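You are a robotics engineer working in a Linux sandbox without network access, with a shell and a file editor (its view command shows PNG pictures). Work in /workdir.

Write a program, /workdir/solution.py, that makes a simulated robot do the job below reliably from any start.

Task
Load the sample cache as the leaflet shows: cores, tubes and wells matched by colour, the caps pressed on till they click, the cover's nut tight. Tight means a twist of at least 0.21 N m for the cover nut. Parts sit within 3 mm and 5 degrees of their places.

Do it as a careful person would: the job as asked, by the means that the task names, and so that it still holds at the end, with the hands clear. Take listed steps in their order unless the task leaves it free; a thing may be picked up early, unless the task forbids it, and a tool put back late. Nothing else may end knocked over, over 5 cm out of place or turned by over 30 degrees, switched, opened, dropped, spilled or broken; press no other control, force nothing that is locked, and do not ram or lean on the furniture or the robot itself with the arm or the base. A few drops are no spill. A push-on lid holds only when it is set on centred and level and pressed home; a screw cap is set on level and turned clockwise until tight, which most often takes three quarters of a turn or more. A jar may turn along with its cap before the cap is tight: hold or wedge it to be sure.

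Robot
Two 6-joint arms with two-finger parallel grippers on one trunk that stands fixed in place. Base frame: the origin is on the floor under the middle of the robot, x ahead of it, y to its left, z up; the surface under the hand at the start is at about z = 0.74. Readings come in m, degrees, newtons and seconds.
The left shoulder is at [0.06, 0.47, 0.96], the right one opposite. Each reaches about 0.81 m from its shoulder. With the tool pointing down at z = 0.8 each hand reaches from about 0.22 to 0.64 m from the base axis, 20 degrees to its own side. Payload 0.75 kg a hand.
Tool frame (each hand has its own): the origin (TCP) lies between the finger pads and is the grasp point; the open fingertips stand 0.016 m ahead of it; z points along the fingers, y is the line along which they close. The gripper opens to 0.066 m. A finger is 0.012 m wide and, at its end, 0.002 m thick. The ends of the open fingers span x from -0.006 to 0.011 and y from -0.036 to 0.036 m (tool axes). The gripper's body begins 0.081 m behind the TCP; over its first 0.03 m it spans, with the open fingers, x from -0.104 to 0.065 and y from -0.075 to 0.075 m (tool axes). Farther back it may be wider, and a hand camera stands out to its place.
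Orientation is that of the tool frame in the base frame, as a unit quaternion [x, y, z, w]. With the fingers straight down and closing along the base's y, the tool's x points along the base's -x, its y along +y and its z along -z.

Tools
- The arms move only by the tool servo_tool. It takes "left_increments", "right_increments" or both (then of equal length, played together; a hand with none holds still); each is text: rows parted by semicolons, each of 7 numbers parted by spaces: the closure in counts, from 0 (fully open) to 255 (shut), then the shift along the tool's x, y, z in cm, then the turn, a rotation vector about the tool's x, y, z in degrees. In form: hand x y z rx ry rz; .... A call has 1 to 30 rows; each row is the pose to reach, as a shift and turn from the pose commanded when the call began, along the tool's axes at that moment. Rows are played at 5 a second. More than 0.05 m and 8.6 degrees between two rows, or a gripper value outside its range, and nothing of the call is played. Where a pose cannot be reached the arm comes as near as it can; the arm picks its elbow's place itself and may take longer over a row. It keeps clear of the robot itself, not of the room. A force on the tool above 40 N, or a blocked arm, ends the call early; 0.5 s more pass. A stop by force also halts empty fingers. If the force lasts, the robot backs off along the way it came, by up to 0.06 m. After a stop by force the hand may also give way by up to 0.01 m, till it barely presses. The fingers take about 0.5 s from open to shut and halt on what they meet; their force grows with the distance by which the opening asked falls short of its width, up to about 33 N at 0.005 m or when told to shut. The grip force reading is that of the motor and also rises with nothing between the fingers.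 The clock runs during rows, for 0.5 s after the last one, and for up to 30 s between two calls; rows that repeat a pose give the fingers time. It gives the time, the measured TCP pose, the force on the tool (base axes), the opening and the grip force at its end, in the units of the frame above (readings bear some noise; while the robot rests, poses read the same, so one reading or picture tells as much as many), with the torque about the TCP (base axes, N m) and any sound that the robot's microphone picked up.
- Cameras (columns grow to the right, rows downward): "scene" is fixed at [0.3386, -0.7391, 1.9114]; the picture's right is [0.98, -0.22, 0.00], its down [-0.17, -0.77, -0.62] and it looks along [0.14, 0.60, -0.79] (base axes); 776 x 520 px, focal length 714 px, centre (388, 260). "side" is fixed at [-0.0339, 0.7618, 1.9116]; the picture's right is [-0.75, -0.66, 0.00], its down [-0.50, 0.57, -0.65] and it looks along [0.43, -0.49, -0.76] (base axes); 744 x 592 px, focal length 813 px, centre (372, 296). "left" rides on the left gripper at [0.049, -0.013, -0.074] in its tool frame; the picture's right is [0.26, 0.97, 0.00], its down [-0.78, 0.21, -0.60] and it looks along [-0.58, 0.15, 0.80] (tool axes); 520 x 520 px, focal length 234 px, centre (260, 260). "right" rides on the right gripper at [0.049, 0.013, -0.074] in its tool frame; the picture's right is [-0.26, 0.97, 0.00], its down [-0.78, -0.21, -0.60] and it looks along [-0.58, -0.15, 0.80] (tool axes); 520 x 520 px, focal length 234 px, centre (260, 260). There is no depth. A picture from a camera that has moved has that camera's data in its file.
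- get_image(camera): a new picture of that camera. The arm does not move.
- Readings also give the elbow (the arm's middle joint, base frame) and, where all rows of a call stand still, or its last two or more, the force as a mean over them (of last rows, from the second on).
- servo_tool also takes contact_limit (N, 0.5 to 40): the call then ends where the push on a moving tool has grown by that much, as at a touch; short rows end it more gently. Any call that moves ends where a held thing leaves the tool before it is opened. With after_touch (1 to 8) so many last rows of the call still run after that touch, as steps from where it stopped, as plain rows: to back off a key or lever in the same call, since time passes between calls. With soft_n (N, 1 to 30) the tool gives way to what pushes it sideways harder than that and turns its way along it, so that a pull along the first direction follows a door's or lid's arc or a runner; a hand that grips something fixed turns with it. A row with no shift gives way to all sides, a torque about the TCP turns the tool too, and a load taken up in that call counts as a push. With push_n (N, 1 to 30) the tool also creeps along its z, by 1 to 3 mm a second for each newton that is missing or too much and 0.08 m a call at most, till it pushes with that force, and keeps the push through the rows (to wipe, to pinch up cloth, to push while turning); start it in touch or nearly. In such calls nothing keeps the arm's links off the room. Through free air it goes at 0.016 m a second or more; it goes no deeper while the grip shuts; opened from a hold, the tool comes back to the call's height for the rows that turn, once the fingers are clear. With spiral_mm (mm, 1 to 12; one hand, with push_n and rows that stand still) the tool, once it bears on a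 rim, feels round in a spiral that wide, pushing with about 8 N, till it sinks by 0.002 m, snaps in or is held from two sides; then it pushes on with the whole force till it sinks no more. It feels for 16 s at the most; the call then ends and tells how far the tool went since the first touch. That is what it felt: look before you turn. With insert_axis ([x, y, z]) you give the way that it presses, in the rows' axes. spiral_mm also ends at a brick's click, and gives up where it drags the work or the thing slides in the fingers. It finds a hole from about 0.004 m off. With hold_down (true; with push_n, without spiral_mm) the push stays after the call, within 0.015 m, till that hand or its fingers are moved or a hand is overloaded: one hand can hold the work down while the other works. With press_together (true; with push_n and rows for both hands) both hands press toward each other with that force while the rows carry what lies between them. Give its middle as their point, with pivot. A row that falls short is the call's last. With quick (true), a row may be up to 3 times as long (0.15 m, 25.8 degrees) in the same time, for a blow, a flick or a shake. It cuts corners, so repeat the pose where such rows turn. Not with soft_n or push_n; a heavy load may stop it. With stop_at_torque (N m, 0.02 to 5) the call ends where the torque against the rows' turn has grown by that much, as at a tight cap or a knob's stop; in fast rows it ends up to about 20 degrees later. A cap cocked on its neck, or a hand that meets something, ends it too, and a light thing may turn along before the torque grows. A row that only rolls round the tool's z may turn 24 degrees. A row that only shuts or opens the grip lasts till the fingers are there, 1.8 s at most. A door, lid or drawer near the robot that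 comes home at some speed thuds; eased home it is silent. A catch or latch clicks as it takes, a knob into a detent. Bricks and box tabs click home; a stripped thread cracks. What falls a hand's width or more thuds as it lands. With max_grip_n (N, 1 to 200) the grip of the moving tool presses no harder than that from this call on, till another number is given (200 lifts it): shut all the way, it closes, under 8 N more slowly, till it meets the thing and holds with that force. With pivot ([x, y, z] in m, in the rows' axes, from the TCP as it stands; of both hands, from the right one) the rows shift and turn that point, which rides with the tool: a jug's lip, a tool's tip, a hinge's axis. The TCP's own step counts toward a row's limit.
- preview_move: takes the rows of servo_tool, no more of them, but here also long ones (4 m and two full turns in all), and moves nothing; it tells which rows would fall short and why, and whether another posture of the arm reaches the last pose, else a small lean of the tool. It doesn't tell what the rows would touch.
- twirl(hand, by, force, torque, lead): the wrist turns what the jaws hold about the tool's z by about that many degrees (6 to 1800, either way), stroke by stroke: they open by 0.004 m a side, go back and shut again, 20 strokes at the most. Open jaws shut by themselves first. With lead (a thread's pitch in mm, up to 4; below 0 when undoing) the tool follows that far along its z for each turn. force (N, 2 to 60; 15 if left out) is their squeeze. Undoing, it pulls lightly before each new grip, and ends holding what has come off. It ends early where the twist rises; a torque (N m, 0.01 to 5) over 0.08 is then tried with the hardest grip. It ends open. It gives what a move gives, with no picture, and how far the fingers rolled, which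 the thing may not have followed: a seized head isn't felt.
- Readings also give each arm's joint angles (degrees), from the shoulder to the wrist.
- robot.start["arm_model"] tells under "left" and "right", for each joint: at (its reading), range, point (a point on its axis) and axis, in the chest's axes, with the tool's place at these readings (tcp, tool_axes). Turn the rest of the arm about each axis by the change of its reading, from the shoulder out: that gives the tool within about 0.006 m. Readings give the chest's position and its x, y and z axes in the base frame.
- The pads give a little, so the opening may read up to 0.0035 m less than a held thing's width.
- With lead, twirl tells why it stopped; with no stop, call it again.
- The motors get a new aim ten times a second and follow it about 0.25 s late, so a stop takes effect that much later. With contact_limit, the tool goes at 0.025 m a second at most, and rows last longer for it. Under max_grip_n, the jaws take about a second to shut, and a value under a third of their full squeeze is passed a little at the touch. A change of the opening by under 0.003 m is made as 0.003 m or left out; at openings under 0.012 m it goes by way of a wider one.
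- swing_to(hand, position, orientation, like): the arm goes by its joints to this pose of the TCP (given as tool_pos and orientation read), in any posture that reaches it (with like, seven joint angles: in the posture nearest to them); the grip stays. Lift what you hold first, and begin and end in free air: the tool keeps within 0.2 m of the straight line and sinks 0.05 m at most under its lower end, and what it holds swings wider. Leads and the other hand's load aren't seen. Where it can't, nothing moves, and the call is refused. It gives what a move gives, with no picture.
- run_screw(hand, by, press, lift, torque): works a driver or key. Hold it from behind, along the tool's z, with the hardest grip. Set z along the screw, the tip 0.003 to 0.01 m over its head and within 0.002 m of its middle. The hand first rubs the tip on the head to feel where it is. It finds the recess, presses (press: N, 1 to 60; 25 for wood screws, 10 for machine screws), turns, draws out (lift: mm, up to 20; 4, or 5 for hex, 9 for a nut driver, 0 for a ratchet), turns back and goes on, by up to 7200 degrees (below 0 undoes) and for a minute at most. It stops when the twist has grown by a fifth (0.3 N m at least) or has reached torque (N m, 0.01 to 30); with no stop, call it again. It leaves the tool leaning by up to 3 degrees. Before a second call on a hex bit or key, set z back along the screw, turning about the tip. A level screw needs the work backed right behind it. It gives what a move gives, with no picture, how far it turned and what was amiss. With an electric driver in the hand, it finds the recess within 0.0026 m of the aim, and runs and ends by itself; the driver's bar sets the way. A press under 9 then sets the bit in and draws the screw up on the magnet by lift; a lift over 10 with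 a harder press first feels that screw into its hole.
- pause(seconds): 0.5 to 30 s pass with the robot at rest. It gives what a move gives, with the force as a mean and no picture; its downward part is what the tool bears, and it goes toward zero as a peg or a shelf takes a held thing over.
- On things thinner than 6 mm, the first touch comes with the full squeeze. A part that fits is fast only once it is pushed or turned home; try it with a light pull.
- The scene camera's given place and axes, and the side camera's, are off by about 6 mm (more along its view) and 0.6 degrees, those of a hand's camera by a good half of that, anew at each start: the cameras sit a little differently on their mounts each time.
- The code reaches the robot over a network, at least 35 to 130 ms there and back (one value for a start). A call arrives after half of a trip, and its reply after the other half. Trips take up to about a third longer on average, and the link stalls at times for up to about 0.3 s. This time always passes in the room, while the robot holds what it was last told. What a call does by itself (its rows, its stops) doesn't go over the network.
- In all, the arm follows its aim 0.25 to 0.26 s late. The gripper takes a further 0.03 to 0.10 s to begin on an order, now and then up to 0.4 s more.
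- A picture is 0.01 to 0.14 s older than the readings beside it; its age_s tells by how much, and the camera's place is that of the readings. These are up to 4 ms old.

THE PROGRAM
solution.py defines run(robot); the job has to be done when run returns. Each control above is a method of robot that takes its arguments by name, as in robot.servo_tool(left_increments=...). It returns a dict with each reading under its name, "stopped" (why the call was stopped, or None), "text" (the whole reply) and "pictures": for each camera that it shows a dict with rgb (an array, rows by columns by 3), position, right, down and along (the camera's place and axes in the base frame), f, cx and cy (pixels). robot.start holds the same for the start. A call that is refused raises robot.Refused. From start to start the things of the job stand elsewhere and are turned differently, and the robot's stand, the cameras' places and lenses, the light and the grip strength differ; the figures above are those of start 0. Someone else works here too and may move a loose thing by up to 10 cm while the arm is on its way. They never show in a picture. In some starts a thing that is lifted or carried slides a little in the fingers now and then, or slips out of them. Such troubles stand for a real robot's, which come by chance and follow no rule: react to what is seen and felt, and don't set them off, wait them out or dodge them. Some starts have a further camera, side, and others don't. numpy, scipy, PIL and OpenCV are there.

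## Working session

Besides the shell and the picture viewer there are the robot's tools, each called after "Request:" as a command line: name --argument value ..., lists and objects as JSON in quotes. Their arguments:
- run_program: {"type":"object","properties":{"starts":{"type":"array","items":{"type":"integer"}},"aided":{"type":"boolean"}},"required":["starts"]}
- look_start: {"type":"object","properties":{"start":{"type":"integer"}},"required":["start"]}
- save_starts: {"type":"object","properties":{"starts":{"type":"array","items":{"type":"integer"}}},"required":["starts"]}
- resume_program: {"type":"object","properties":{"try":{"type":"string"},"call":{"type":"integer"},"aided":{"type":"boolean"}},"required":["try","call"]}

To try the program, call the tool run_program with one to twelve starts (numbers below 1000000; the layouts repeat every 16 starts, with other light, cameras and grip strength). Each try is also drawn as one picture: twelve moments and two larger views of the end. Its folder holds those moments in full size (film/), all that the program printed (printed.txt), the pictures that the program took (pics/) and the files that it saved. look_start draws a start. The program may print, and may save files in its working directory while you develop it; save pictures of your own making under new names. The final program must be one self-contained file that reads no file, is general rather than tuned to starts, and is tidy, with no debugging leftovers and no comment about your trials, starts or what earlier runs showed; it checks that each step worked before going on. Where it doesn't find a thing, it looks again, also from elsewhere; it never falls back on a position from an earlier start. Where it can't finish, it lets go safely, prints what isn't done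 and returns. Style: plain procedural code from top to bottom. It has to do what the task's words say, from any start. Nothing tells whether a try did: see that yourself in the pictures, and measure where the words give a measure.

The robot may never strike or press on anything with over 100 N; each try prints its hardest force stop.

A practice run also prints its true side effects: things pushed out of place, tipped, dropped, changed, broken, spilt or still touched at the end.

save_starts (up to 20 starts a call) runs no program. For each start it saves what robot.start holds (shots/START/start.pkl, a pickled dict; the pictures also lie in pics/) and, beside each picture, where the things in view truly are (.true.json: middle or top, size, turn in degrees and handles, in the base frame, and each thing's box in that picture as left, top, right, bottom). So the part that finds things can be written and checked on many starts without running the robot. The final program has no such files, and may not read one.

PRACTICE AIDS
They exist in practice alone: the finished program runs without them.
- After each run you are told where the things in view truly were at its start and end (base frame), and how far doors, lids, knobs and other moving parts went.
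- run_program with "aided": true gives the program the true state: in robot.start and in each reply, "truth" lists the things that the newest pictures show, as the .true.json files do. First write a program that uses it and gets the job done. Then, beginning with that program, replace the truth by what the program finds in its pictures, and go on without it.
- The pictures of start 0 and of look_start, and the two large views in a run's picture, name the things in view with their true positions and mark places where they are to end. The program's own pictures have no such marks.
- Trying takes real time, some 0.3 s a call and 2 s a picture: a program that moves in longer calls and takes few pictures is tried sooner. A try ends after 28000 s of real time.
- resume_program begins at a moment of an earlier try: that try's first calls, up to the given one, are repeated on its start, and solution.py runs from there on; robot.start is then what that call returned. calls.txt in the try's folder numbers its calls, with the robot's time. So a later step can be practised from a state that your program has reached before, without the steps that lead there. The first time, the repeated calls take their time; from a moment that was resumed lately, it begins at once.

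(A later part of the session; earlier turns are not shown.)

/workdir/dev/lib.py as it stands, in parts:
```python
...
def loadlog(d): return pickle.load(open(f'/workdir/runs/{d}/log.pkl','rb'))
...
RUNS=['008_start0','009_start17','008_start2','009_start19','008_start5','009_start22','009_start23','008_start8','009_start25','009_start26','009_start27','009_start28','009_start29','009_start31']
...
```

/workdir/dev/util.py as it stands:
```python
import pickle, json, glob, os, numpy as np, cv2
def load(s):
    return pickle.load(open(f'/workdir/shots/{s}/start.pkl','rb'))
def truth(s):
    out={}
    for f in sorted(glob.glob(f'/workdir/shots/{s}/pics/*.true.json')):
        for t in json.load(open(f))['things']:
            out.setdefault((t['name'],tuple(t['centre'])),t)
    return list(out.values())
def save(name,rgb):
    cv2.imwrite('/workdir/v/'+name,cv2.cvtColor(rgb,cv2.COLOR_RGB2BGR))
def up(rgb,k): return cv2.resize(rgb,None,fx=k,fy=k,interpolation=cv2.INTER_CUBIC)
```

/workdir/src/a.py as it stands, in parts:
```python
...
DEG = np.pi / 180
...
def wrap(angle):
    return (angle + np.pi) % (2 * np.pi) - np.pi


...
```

View /workdir/v/a.png

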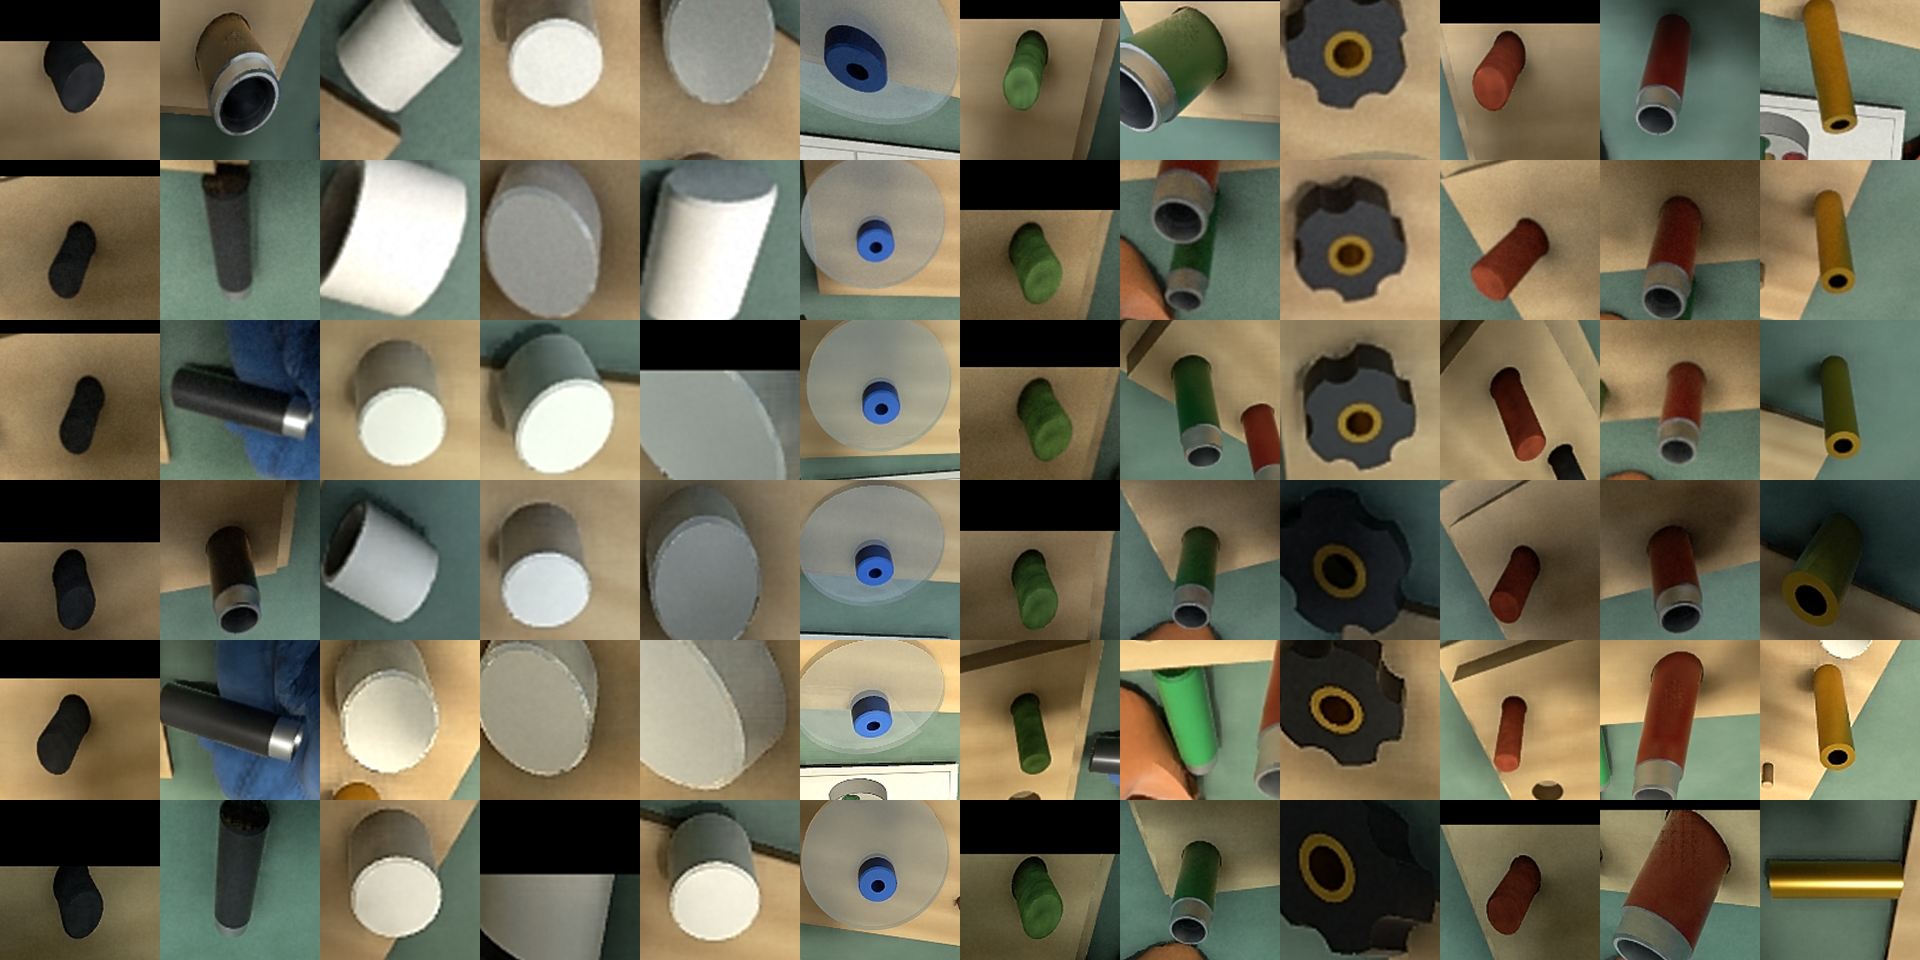

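```bash
cd /workdir; python3 - <<'E'
exec(open('dev/lib.py').read())
for d in RUNS:
    L,err,bp,_=loadlog(d)
    tr=[t for n,name,kw,r,a in L if r.get('truth') for t in r['truth'] if t['name']=='cache base']
    if not tr: continue
    print(d,bp[0][:2]*1000-np.array(tr[0]['centre'][:2])*1000,bp[-1][:2]*1000-np.array(tr[-1]['centre'][:2])*1000, wrap(bp[0][2]-(tr[0]['yaw']+210)*DEG)/DEG, wrap(bp[-1][2]-(tr[-1]['yaw']+210)*DEG)/DEG,L[0][3]['chest position'])
r=pickle.load(open('shots/19/start.pkl','rb')); print(r['arm_model']['left'])
r=pickle.load(open('shots/3/start.pkl','rb')); print(r['arm_model']['left'])
E
grep sight runs/009_start19/out.txt | cut -c1-90
```

```text
009_start17 [ 0.69 -0.71] [ 1.13 -0.85] -0.030789090678060144 -0.18304625817516262 [-0.0, 0.0, 0.9601]
009_start19 [-6.13 -5.53] [-7.6  -3.87] -0.7176021166701397 -0.4274325349891921 [-0.0, -0.0, 0.9599]
009_start22 [ 2.22 -3.45] [ 2.43 -1.98] -0.2560708497576146 -0.23418630027710718 [0.0, -0.0001, 0.9601]
009_start23 [5.3  2.28] [ 6.31 -0.16] 0.26881631115835514 0.6952353685409168 [0.0001, 0.0, 0.96]
009_start25 [2.49 0.55] [3.15 0.8 ] 0.075074339739353 0.2785740915623353 [-0.0001, 0.0, 0.96]
009_start26 [ 4.98 -2.91] [ 4.13 -2.73] -0.4728275134422133 0.1374519271934827 [-0.0001, 0.0001, 0.9602]
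009_start27 [ 0.21 -4.86] [ 0.21 -2.77] -0.8249142219895778 -0.7826402663572652 [-0.0, -0.0002, 0.96]
009_start28 [-3.96  0.05] [-3.93 -0.92] 0.5046728503487943 -0.1442594180957317 [-0.0001, 0.0, 0.9601]
009_start29 [-1.58  6.26] [-1.03  4.38] 1.1359750053386435 0.7885519378100304 [0.0001, -0.0, 0.9599]
009_start31 [ 1.35 -2.37] [ 0.79 -1.84] -0.722668448797762 -0.6871254920168618 [-0.0001, 0.0001, 0.96]
{'at': [22.35, -3.39, 0.0, 102.04, 0.02, 82.0, 22.19], 'range': [[-175.0, 175.0], [-104.0, 70.0], [0.0, 0.0], [2.0, 178.0], [-175.0, 175.0], [-105.0, 126.0], [-175.0, 175.0]], 'point': [[0.06, 0.47, -0.0481], [0.06, 0.47, 0.0], [0.06, 0.47, 0.0], [0.0986, 0.4541, 0.303], [0.2814, 0.379, 0.2729], [0.3729, 0.3414, 0.2579], [0.3718, 0.3418, 0.1531]], 'axis': [[0.0, 0.0, -1.0], [0.3802, 0.9249, 0.0], [0.0, 0.0, 0.0], [0.3802, 0.9249, 0.0], [-0.9144, 0.3759, 0.1505], [0.3802, 0.9249, -0.0003], [0.0106, -0.004, 0.9999]], 'slides': [False, False, False, False, False, False, False], 'tcp': [0.3708, 0.3422, 0.0581], 'tool_axes': [[-1.0, 0.0018, 0.0098], [0.0019, 1.0, 0.004], [-0.0098, 0.004, -0.9999]]}
{'at': [29.72, 6.41, 0.0, 86.57, 0.03, 87.87, 29.57], 'range': [[-175.0, 175.0], [-104.0, 70.0], [0.0, 0.0], [2.0, 178.0], [-175.0, 175.0], [-105.0, 126.0], [-175.0, 175.0]], 'point': [[0.06, 0.47, -0.048], [0.06, 0.47, 0.0], [0.06, 0.47, 0.0], [0.1405, 0.4241, 0.2915], [0.3139, 0.325, 0.2811], [0.4007, 0.2755, 0.2759], [0.3993, 0.2762, 0.1712]], 'axis': [[0.0, 0.0, -1.0], [0.4958, 0.8684, 0.0], [0.0, 0.0, 0.0], [0.4958, 0.8684, 0.0], [-0.8673, 0.4951, 0.0519], [0.4958, 0.8685, -0.0005], [0.0131, -0.0068, 0.9999]], 'slides': [False, False, False, False, False, False, False], 'tcp': [0.3981, 0.2769, 0.0762], 'tool_axes': [[-0.9999, 0.0017, 0.0123], [0.0018, 1.0, 0.0068], [-0.0123, 0.0068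, -0.9999]]}
right sight 1.38 [ 418.11 -452.12  742.4 ] 189 0.19 0
right sight 1.33 [ 532.34 -170.31  730.25] 63 0.5 0
right sight 1.68 [514.75 170.84 758.25] 166 0.91 1
right sight 1.26 [ 634.69 -450.98  736.76] 136 0.09 1
right sight 1.24 [ 632.5  -113.12  707.14] 175 0.54 1
right sight 1.37 [ 557.26 -429.39  747.32] 186 0.14 1
right sight 1.16 [ 200. -390.  740.] 0 0.0 1
right sight 1.23 [ 604.39 -144.72  741.86] 82 0.52 1
left sight 1.97 [534.54 147.14 746.99] 194 0.93 1
left sight 1.68 [508.38 140.21 738.7 ] 137 0.92 1
left sight 2.82 [515.88 139.11 740.49] 241 0.94 1
left sight 2.59 [517.65 137.78 740.31] 253 0.95 1
left sight 2.16 [517.14 137.6  741.87] 202 0.94 1
left sight 2.66 [520.36 136.56 740.19] 243 0.95 1
left sight 2.29 [518.62 136.7  740.19] 109 0.99 1
left sight 2.69 [519.42 136.55 739.57] 180 0.95 1
left sight 2.74 [517.69 138.14 739.61] 259 0.95 1
left sight 2.98 [518.09 138.9  739.82] 300 0.93 1
left sight 2.56 [341.74  -0.79 738.42] 286 0.92 2
left sight 2.38 [341.57  -1.31 738.9 ] 260 0.95 2
left sight 2.35 [341.67  -0.91 738.91] 286 0.92 2
left sight 2.42 [340.95   0.38 739.43] 271 0.95 2
left sight 2.09 [340.81   0.27 739.42] 279 0.94 2
left sight 1.08 [341.15   0.09 739.97] 277 0.94 2
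left sight 2.46 [341.83  -0.53 739.69] 262 0.86 2
left sight 2.37 [341.19  -0.83 739.27] 278 0.92 2
left sight 1.43 [341.94   0.27 739.97] 287 0.97 2
right sight 2.47 [343.05  -0.9  741.85] 291 0.98 2
right sight 2.57 [343.6    6.92 738.57] 283 0.96 2
right sight 1.51 [341.3    0.87 740.01] 287 0.99 2
right sight 1.06 [ 198.27 -182.8   736.33] 153 0.1 2
right sight 2.32 [340.67   0.49 741.16] 271 0.92 2
right sight 1.15 [648.95 122.64 739.75] 53 0.47 2
right sight 0.75 [754. 350. 740.] 0 0.0 2
```

```bash
cd /workdir; ls; ls src dev runs; cat build.sh; cat src/a.py
```

```text
__pycache__
build.sh
dev
pics
runs
shots
solution.py
src
start0
v
dev:
an1.py
an2.py
an3.py
an4.py
an5.py
an6.py
an7.py
cal.pkl
cal2.pkl
cal3.pkl
dbg.py
fit0.py
kin.py
lib.py
m1.py
m2.py
mot0.py
plot.py
t1.pkl
t1.py
t2.py
t3.py
util.py

runs:
002_start0
003_start0
003_start14
003_start3
005_start1
005_start14
005_start4
006_start14
006_start4
007_start0
007_start14
007_start4
008_start0
008_start2
008_start5
008_start8
009_start17
009_start19
009_start22
009_start23
009_start25
009_start26
009_start27
009_start28
009_start29
009_start31

src:
a.py
b.py
c.py
#!/bin/bash
# usage: build.sh main.py  (development build)
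cd /workdir; cat src/[a-y].py dev/dbg.py dev/$1 > solution.py; python3 -m py_compile solution.py && wc -l solution.py
import cv2
import numpy as np
from scipy import ndimage
from scipy.spatial.transform import Rotation

DEG = np.pi / 180
MM = 0.001
UP = np.array([0.0, 0.0, 1.0])
HANDS = ("left", "right")

# ---------------------------------------------------------------- the arms

SHOULDER = {"left": np.array([0.06, 0.47, 0.96]), "right": np.array([0.06, -0.47, 0.96])}
JOINT_SIGN = {"left": np.array([-1, 1, 1, -1, 1, -1]), "right": np.ones(6)}
JOINT_LOW = np.array([-170, -95, 22, -165, -100, -165]) * DEG
JOINT_HIGH = np.array([170, 66, 165, 165, 120, 165]) * DEG

arm = {hand: {"closure": 0, "error": np.zeros(12), "load": None} for hand in HANDS}
link = {}


def turn(vector):
    return cv2.Rodrigues(np.asarray(vector, float))[0]


def turn_vector(matrix):
    return Rotation.from_matrix(matrix).as_rotvec()


def about_y(angle):
    c, s = np.cos(angle), np.sin(angle)
    return np.array([[c, 0, s], [0, 1, 0], [-s, 0, c]])


def about_z(angle):
    c, s = np.cos(angle), np.sin(angle)
    return np.array([[c, -s, 0], [s, c, 0], [0, 0, 1]])


def unit(vector):
    return vector / np.linalg.norm(vector, axis=-1, keepdims=True)


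def wrap(angle):
    return (angle + np.pi) % (2 * np.pi) - np.pi


def tool_axes(heading, lean):
    """Fingers down, leaning towards the heading; with a positive lean the camera hangs below."""
    return about_z(heading) @ about_y(np.pi - lean)


def heading_to(hand, point):
    return np.arctan2(point[1] - SHOULDER[hand][1], point[0] - SHOULDER[hand][0])


def chain(hand, q):
    """The tool's place and axes, and each joint's axis with a point on it."""
    waist = about_z(q[0])
    upper = waist @ about_y(q[1])
    fore = upper @ about_y(q[2])
    rolled = fore @ about_z(q[3])
    tool = rolled @ about_y(q[4]) @ about_z(q[5])
    shoulder = SHOULDER[hand]
    elbow = shoulder + upper @ [0.06, 0, 0.3]
    wrist = elbow + 0.3 * fore[:, 2]
    axes = np.array([UP, upper[:, 1], fore[:, 1], fore[:, 2], rolled[:, 1], tool[:, 2]])
    return wrist + 0.2 * tool[:, 2], tool, axes, np.array([shoulder, shoulder, elbow, wrist, wrist, wrist])


def inverse(hand, p, axes, near):
    """Joint angles for a tool pose, with the forearm rolled as little from `near` as it can be."""
    wrist = p - 0.2 * axes[:, 2] - SHOULDER[hand]
    upper, crook = np.hypot(0.06, 0.3), np.arctan2(0.06, 0.3)
    cosine = (wrist @ wrist - upper ** 2 - 0.09) / (0.6 * upper)
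    if abs(cosine) > 1:
        return None
    bend = np.arccos(cosine)
    waist = np.arctan2(wrist[1], wrist[0])
    lift = np.arctan2(np.hypot(*wrist[:2]), wrist[2]) - np.arctan2(0.3 * np.sin(bend), upper + 0.3 * np.cos(bend))
    m = (about_z(waist) @ about_y(lift + bend)).T @ axes
    roll, pitch, spin = np.arctan2(m[1, 2], m[0, 2]), np.arccos(np.clip(m[2, 2], -1, 1)), np.arctan2(m[2, 1], -m[2, 0])
    if abs(wrap(roll - near[3])) > np.pi / 2:
        roll, pitch, spin = wrap(roll + np.pi), -pitch, wrap(spin + np.pi)
    return np.array([waist, lift - crook, bend + crook, roll, pitch, spin])


def pose(hand, q=None):
    """Where the tool truly is at these joint readings."""
    return chain(hand, (arm[hand]["q"] if q is None else q) + arm[hand]["error"][:6])[:2]


def solve(hand, p, axes, near=np.zeros(6)):
    """The joint readings that truly put the tool at this pose, or None."""
    q = inverse(hand, p, axes, near)
    if q is None:
        return None
    q = q - arm[hand]["error"][:6]
    return q if (q > JOINT_LOW).all() and (q < JOINT_HIGH).all() else None


def slack(q):
    """How far each joint sags under the arm's weight, and how far friction holds it back."""
    p, _, axes, points = chain("left", q)
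    moment = 0.45 * np.cross(UP, p - points[3])
    elbow = 0.495 * np.sin(q[1] + q[2]) + axes[2] @ moment
    weight = np.array([0, 0.78 * np.sin(q[1] + 0.1974) + elbow, elbow, axes[3] @ moment, axes[4] @ moment, 0])
    sag = weight * [0, 1.17, 0.85, 4, 2, 0]
    friction = np.array([0.13, 0.18, 0.18, 0.17, 0.22, 0.17]) + np.abs(weight) * [0, 0.66, 0.5, 0, 0, 0]
    return sag * DEG, friction * DEG


def note(reply):
    """Take the readings of a reply over."""
    for hand in HANDS:
        angles = np.delete(reply[hand + "_joint angles"], 2) * DEG * JOINT_SIGN[hand]
        axes = Rotation.from_quat(reply[hand + "_orientation"]).as_matrix()
        q = inverse(hand, np.array(reply[hand + "_tool_pos"]), axes, angles)
        exact = q is not None and np.abs(q - angles).max() < 0.5 * DEG
        arm[hand].update(q=q if exact else angles, opening=reply[hand + "_grip_width"])
        if "aim" not in arm[hand]:
            arm[hand]["aim"] = arm[hand]["q"] - slack(arm[hand]["q"])[0]
    return reply


def play(hand, commands, step=0.03, **options):
    """Send joint commands as tool rows, with rows put in where two lie far apart."""
    state = arm[hand]
    path = [state["aim"]]
    for q in commands:
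        start = path[-1]
        (p0, axes0), (p1, axes1) = chain(hand, start)[:2], chain(hand, q)[:2]
        size = max(np.linalg.norm(p1 - p0) / step, np.linalg.norm(turn_vector(axes0.T @ axes1)) / (6 * DEG),
                   np.abs(q - start).max() / (5 * DEG), np.abs(q - start).sum() / (14 * DEG))
        count = int(size) + 1
        path += [start + (q - start) * (i + 1) / count for i in range(count)]
    heard = ""
    for first in range(1, len(path), 30):
        p0, axes0 = chain(hand, state["aim"])[:2]
        rows = []
        for q in path[first:first + 30]:
            p, axes = chain(hand, q)[:2]
            numbers = np.r_[(p - p0) @ axes0 * 100, turn_vector(axes0.T @ axes) / DEG]
            rows.append("%d " % state["closure"] + " ".join("%.4f" % n for n in numbers))
        reply = note(link["robot"].servo_tool(**{hand + "_increments": ";".join(rows)}, **options))
        heard += reply["text"]
        state["aim"] = q
        if reply["stopped"]:
            state["aim"] = state["q"] - slack(state["q"])[0]
            break
    return dict(reply, text=heard)


def follow(hand, path, **options):
    """Take the joints along a path, leading each by its sag and its friction."""
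    commands, last, way = [], arm[hand]["q"], np.zeros(6)
    for q in path:
        moves = np.abs(q - last) > 0.02 * DEG
        way, last = np.where(moves, np.sign(q - last), way), np.where(moves, q, last)
        sag, friction = slack(q)
        commands.append(q - sag + friction * way)
    return play(hand, commands + commands[-1:], **options)


def swing(hand, goal, rest=True):
    """Go to the joint readings `goal`, all joints evenly; this also makes the commanded pose known anew."""
    sag, friction = slack(goal)
    change = goal - arm[hand]["q"]
    q = goal - sag + friction * np.sign(change) * (np.abs(change) > 0.1 * DEG)
    p, axes = chain(hand, q)[:2]
    reply = note(link["robot"].swing_to(hand=hand, position=p.tolist(), orientation=Rotation.from_matrix(axes).as_quat().tolist(),
                                        like=np.insert(q * JOINT_SIGN[hand] / DEG, 2, 0).tolist()))
    arm[hand]["aim"] = arm[hand]["q"] - sag if reply["stopped"] else q
    if rest:
        note(link["robot"].pause(seconds=0.5))
    return not reply["stopped"]


def line_path(hand, start, p, axes, step):
    p0, axes0 = pose(hand, start)
    spin = turn_vector(axes0.T @ axes)
    count = int(max(np.linalg.norm(p - p0) / step, np.linalg.norm(spin) / (4 * DEG))) + 1
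    path = [start]
    for share in np.arange(1, count + 1) / count:
        q = solve(hand, p0 + (p - p0) * share, axes0 @ turn(spin * share), path[-1] + arm[hand]["error"][:6])
        if q is None:
            return None
        path.append(q)
    return path[1:]


def line(hand, p, axes, step=0.015, **options):
    """Go straight to a tool pose."""
    return follow(hand, line_path(hand, arm[hand]["q"], p, axes, step), **options)


def set_fingers(hand, closure, **options):
    arm[hand]["closure"] = closure
    return play(hand, [arm[hand]["aim"]] * 3, **options)
```

```bash
cd /workdir; cat src/b.py src/c.py
```

```text
# ---------------------------------------------------------------- pictures

TABLE_Z = 0.740
CAMERA_PLACE = {"left": np.array([0.0485, -0.0129, -0.0737]), "right": np.array([0.0485, 0.0129, -0.0737])}
CAMERA_AXES = {"left": turn(np.array([-31.16, -23.99, 72.43]) * DEG), "right": turn(np.array([-25.65, -33.38, 100.80]) * DEG)}

# Cross-sections of a finger in mm: z, its span in x, and its span outwards from the opening.
FINGER_SECTIONS = ((17, -2.5, 7.5, 0, 2), (-34, -21.5, 19, 3.2, 25), (-46, -27, 28, 4, 29), (-72, -20, 20, 5, 29))

# A shape is a list of parallel cylinders: x, y, radius, bottom, top.
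WELLS = {colour: 35 * MM * about_z(i * 120 * DEG)[:, 0] for i, colour in enumerate(("red", "green", "black"))}
BASE_HEIGHT = 30 * MM
BASE_SHAPE = np.array([[0, 0, 54, 30, 30], [0, 0, 4, 30, 103]] + [[*w[:2] / MM, 16.4, 30.55, 30.55] for w in WELLS.values()]) * MM


def aim_view(view):
    """Give a view its camera's place and axes, as well as they are known by now."""
    hand = view["hand"]
    p, axes = pose(hand, view["q"])
    error = arm[hand]["error"]
    view.update(eye=p + axes @ (CAMERA_PLACE[hand] + error[6:9]), axes=axes @ turn(error[9:]) @ CAMERA_AXES[hand])
    return view


def finger_corners(opening, side):
    """The corners of one finger's cross-sections, in the tool's frame."""
    return np.array([[(x, side * (opening / 2 / MM + y), z) for x, y in ((x0, y0), (x1, y0), (x1, y1), (x0, y1))]
                     for z, x0, x1, y0, y1 in FINGER_SECTIONS]) * MM


def make_view(hand, picture):
    view = aim_view({"hand": hand, "q": arm[hand]["q"], "rgb": picture["rgb"].astype(np.float32), "f": picture["f"],
                     "centre": np.array([picture["cx"], picture["cy"]]) - 0.5})
    p, axes = pose(hand)
    covered = np.zeros(picture["rgb"].shape[:2], np.uint8)
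    for side in (-1, 1):
        pixels = project(view, p + finger_corners(arm[hand]["opening"], side) @ axes.T).astype(np.int32)
        for i in range(len(pixels) - 1):
            cv2.fillConvexPoly(covered, cv2.convexHull(pixels[i:i + 2].reshape(-1, 2)), 1)
    covered[int(0.87 * len(covered)):] = 1
    margin = 5 if sum(s["hand"] == hand for s in sightings) > 5 else 25
    view["free"] = 1 - cv2.dilate(covered, np.ones((margin, margin))).astype(np.float32)
    return view


def look(hand):
    return make_view(hand, link["robot"].get_image(camera=hand)["pictures"][hand])


def project(view, points):
    local = (points - view["eye"]) @ view["axes"]
    return local[..., :2] / np.maximum(local[..., 2:], 0.005) * view["f"] + view["centre"]


def sample(image, pixels):
    """The image at these pixels, zero outside of it."""
    flat = pixels.reshape(-1, 2).astype(np.float32)
    padded = np.zeros((len(flat) // 1024 + 1, 1024, 2), np.float32)
    padded.reshape(-1, 2)[:len(flat)] = flat
    values = cv2.remap(image, padded, None, cv2.INTER_LINEAR).reshape((-1,) + image.shape[2:])
    return values[:len(flat)].reshape(pixels.shape[:-1] + image.shape[2:])


def hidden(points, eye, shape, grow):
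    """Which points the cylinders of a shape hide from the eye; all in the shape's own frame."""
    ray = eye - points
    flat = (ray[:, :2] ** 2).sum(1) + 1e-12
    rise = np.where(np.abs(ray[:, 2]) < 1e-9, 1e-9, ray[:, 2])
    covered = np.zeros(len(points), bool)
    for x, y, radius, bottom, top in shape:
        offset = points[:, :2] - [x, y]
        middle = -(offset * ray[:, :2]).sum(1) / flat
        square = middle ** 2 - ((offset ** 2).sum(1) - (radius + grow) ** 2) / flat
        half = np.sqrt(np.maximum(square, 0))
        low, high = np.sort([(bottom - grow - points[:, 2]) / rise, (top + grow - points[:, 2]) / rise], 0)
        if top + grow > bottom - grow:
            covered |= np.maximum(np.maximum(middle - half, low), 0) < np.minimum(np.minimum(middle + half, high), 1)
    return covered


def outline(shape, eye, spacing):
    """Points and tangents of the rims and flanks that show to the eye, in the shape's own frame."""
    points, tangents = [], []
    for x, y, radius, bottom, top in shape:
        angles = np.linspace(0, 2 * np.pi, int(np.clip(2 * np.pi * radius / spacing, 16, 100)), endpoint=False)
        out = np.c_[np.cos(angles), np.sin(angles), 0 * angles]
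        foot = np.array([x, y, 0])
        facing = out @ (eye - foot) > radius
        rims = [(top, facing | (eye[2] > top)), (bottom, facing | (eye[2] < bottom))]
        for z, shown in rims if top > bottom else [(top, np.ones(len(out), bool))]:
            points.append(foot + radius * out[shown] + z * UP)
            tangents.append(np.cross(UP, out[shown]))
        distance = np.linalg.norm((eye - foot)[:2])
        count = int(min((top - bottom) / spacing, 30))
        if count and distance > radius:
            heights = bottom + (top - bottom) * (np.arange(count) + 0.5) / count
            for side in (-1, 1):
                angle = np.arctan2(eye[1] - y, eye[0] - x) + side * np.arccos(radius / distance)
                points.append(foot + radius * about_z(angle)[:, 0] + heights[:, None] * UP)
                tangents.append(np.tile(UP, (count, 1)))
    points, tangents = np.vstack(points), np.vstack(tangents)
    shown = ~hidden(points, eye, shape, -0.1 * MM)
    return points[shown], tangents[shown]


def match_edges(view, shape, p, axes, reach, blocks):
    """For each outline point: how its pixel moves with the pose, and how far off the nearest strong edge lies."""
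    spacing = 2.5 * np.linalg.norm(view["eye"] - p) / view["f"]
    points, tangents = outline(shape, (view["eye"] - p) @ axes, spacing)
    points, tangents = p + points @ axes.T, tangents @ axes.T
    pixels = project(view, points)
    shown = (sample(view["free"], pixels) > 0.99) & (np.abs(pixels - view["centre"]).max(1) < view["centre"].min() - reach - 3)
    for other, place, other_axes in blocks:
        shown &= ~hidden((points - place) @ other_axes, (view["eye"] - place) @ other_axes, other, 1.5 * MM)
    points, tangents, pixels = points[shown], tangents[shown], pixels[shown]
    normal = unit((project(view, points + 1e-4 * tangents) - pixels)[:, ::-1] * [1, -1] + 1e-12)
    steps = np.arange(-reach - 2, reach + 2.1, 0.25)
    profile = sample(view["rgb"], pixels[:, None] + normal[:, None] * steps[:, None])
    change = np.linalg.norm(profile[:, 6:] - profile[:, :-6], axis=2)
    steps = steps[3:-3]
    best = (np.sqrt(change) * np.exp(-0.5 * (steps / reach) ** 2)).argmax(1)
    near = np.abs(steps - steps[best][:, None]) < 1.3
    peak = (change * near).max(1, initial=0)
    crest = np.maximum(change - 0.7 * peak[:, None], 0) * near
    offset = (crest * steps).sum(1) / (crest.sum(1) + 1e-9)
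    strength = np.clip((peak - 6) / 14, 0, 1)
    local = (points - view["eye"]) @ view["axes"]
    slope = np.c_[normal, -(normal * local[:, :2]).sum(1) / local[:, 2]] * view["f"] / local[:, 2:] @ view["axes"].T
    return np.c_[slope, np.cross(points - p, slope)], offset, strength


def fit_edges(views, shape, p, axes, spread, reaches=(6, 4, 3, 2, 1.5), blocks=()):
    """Move a shape till its outline lies on the edges; `spread` is the doubt about its place and turn."""
    prior = np.diag(1 / np.asarray(spread, float) ** 2)
    moved = np.zeros(6)
    for reach in reaches:
        matches = [match_edges(view, shape, p, axes, reach, blocks) for view in views]
        slope, offset, strength = (np.concatenate(part) for part in zip(*matches))
        step = np.zeros(6)
        for scale in np.array([1, 0.5, 0.25, 0.25]) * reach:
            weight = strength / (1 + ((offset - slope @ step) / scale) ** 2) ** 2 / (0.5 * reach) ** 2
            information = slope.T @ (slope * weight[:, None])
            step = np.linalg.solve(information + prior, slope.T @ (weight * offset) - prior @ moved)
        p, axes, moved = p + step[:3], turn(step[3:]) @ axes, moved + step
    good = strength * (np.abs(offset - slope @ step) < 0.9)
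    return {"p": p, "axes": axes, "information": information, "count": len(good), "support": good.sum() / max(len(good), 1)}


def plan_grid(low, high, cell):
    x, y = (np.arange(a, b, cell) for a, b in zip(low, high))
    return np.stack(np.meshgrid(x, y, indexing="ij"), -1)


def ring_kernel(inner, outer, cell):
    size = int(outer / cell) + 1
    radius = np.hypot(*np.mgrid[-size:size + 1, -size:size + 1]) * cell
    kernel = ((radius >= inner) & (radius <= outer)).astype(np.float32)
    return kernel / kernel.sum()


def spot_base(view):
    """The base's rough place and turn in one view, by its pale top and the colours of its three rings."""
    cell = 2 * MM
    grid = plan_grid((0.2, -0.45), (0.76, 0.45), cell)
    pixels = project(view, np.dstack([grid, np.full(grid.shape[:2], TABLE_Z + BASE_HEIGHT)]))
    free = sample(view["free"], pixels)
    r, g, b = np.moveaxis(np.log(sample(view["rgb"], pixels) + 12), -1, 0)
    light = (r + g + b) / 3
    marks = {"red": (r - np.maximum(g, b) - 0.3) / 0.4, "green": (g - np.maximum(r, b) - 0.25) / 0.25,
             "black": (np.log(105) - np.maximum(g, r)) / 0.3}
    pale = np.clip((0.3 - np.abs(r - b)) / 0.1, 0, 1) * np.clip((0.19 - np.abs(g - (r + b) / 2)) / 0.08, 0, 1) * (light > np.log(85))

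    def mean_over(image, inner, outer):
        kernel = ring_kernel(inner, outer, cell)
        return cv2.filter2D(np.clip(image, 0, 1).astype(np.float32) * free + 0.35 * (1 - free), -1, kernel)

    rings = {colour: mean_over(mark, 11.5 * MM, 15.5 * MM) - 0.5 * mean_over(mark, 18.5 * MM, 22 * MM) for colour, mark in marks.items()}
    disc = mean_over(pale, 0, 52 * MM) - mean_over(pale, 58 * MM, 68 * MM)
    best = (-np.inf,)
    for yaw in np.arange(0, 360, 4) * DEG:
        score = 2 * disc
        for colour, ring in rings.items():
            score = score + np.roll(ring, -np.rint(about_z(yaw) @ WELLS[colour] / cell)[:2].astype(int), (0, 1))
        if score.max() > best[0]:
            best = score.max(), grid.reshape(-1, 2)[score.argmax()], yaw
    return best[0], np.r_[best[1], TABLE_Z], about_z(best[2])


# ---------------------------------------------------------------- calibration by the base

# An arm's errors: six joint offsets, then the shift and the turn of its camera on the mount.
ERROR_SPREAD = np.r_[np.array([1.5, 0.8, 0.8, 3, 2, 2.5]) * DEG, [3.5 * MM] * 3, [0.35 * DEG] * 3]
SIGHT_SPREAD = np.r_[[0.25 * MM] * 3, [0.1 * DEG] * 3]
sightings = []
base_places = []


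def base_pose():
    x, y, yaw = base_places[-1]
    return np.array([x, y, TABLE_Z]), about_z(yaw)


def sighting_error(sighting):
    """How far a sighting puts the base from its place, and how that changes with the errors and the place."""
    view = aim_view(sighting)
    p, axes = view["eye"] + view["axes"] @ sighting["p"], view["axes"] @ sighting["turn"]
    x, y, yaw = base_places[sighting["place"]]
    _, tool, joint_axes, points = chain(view["hand"], view["q"] + arm[view["hand"]]["error"][:6])
    slope = np.zeros((6, 15))
    slope[:, :6] = np.c_[np.cross(joint_axes, p - points), joint_axes].T
    slope[:3, 6:9] = tool
    slope[:, 9:12] = np.c_[np.cross(tool.T, p - view["eye"]), tool.T].T
    slope[[0, 1, 5], [12, 13, 14]] = -1
    whiten = sighting["whiten"] @ np.kron(np.eye(2), view["axes"].T)
    return whiten @ np.r_[p - [x, y, TABLE_Z], turn_vector(axes @ about_z(-yaw))], whiten @ slope


def calibrate(robust=True):
    """Fit both arms' errors and the base's places to all sightings; gives the misfit that is left."""
    size = 24 + 3 * len(base_places)
    prior = np.r_[np.tile(ERROR_SPREAD ** -2, 2), np.full(size - 24, 1e-3)]
    for _ in range(4):
        known = np.r_[arm["left"]["error"], arm["right"]["error"], np.zeros(size - 24)]
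        normal, pull, misfit = np.diag(prior), -prior * known, prior @ known ** 2
        for sighting in sightings:
            error, slope = sighting_error(sighting)
            first, place = 12 * HANDS.index(sighting["hand"]), 24 + 3 * sighting["place"]
            columns = np.r_[first:first + 12, place:place + 3]
            weight = 1 / np.sqrt(1 + error @ error / 20) if robust else 1
            normal[np.ix_(columns, columns)] += weight * slope.T @ slope
            pull[columns] -= weight * slope.T @ error
            misfit += error @ error
        step = np.linalg.solve(normal, pull)
        for i, hand in enumerate(HANDS):
            arm[hand]["error"] = arm[hand]["error"] + step[12 * i:12 * i + 12]
        base_places[:] = list(np.array(base_places) + step[24:].reshape(-1, 3))
    link["doubt"] = np.linalg.inv(normal)
    return misfit


def add_sighting(view, fit, moved=False):
    """Learn from one fit of the base; one that does not agree with the others means that the base has moved."""
    to_camera = np.kron(np.eye(2), view["axes"].T)
    doubt = to_camera @ np.linalg.inv(fit["information"] + np.eye(6)) @ to_camera.T + np.diag(SIGHT_SPREAD ** 2)
    sighting = {"hand": view["hand"], "q": view["q"], "p": (fit["p"] - view["eye"]) @ view["axes"],
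                "turn": view["axes"].T @ fit["axes"], "whiten": np.linalg.cholesky(np.linalg.inv(doubt)).T,
                "place": len(base_places) - 1}
    if base_places and not moved:
        error, slope = sighting_error(sighting)
        first = 12 * HANDS.index(view["hand"])
        columns = np.r_[first:first + 12, -3:0]
        moved = error @ np.linalg.solve(np.eye(6) + slope @ link["doubt"][np.ix_(columns, columns)] @ slope.T, error) > 60
    if moved or not base_places:
        base_places.append(np.r_[fit["p"][:2], np.arctan2(fit["axes"][1, 0], fit["axes"][0, 0])])
        sighting["place"] += 1
    sightings.append(sighting)
    calibrate()
```

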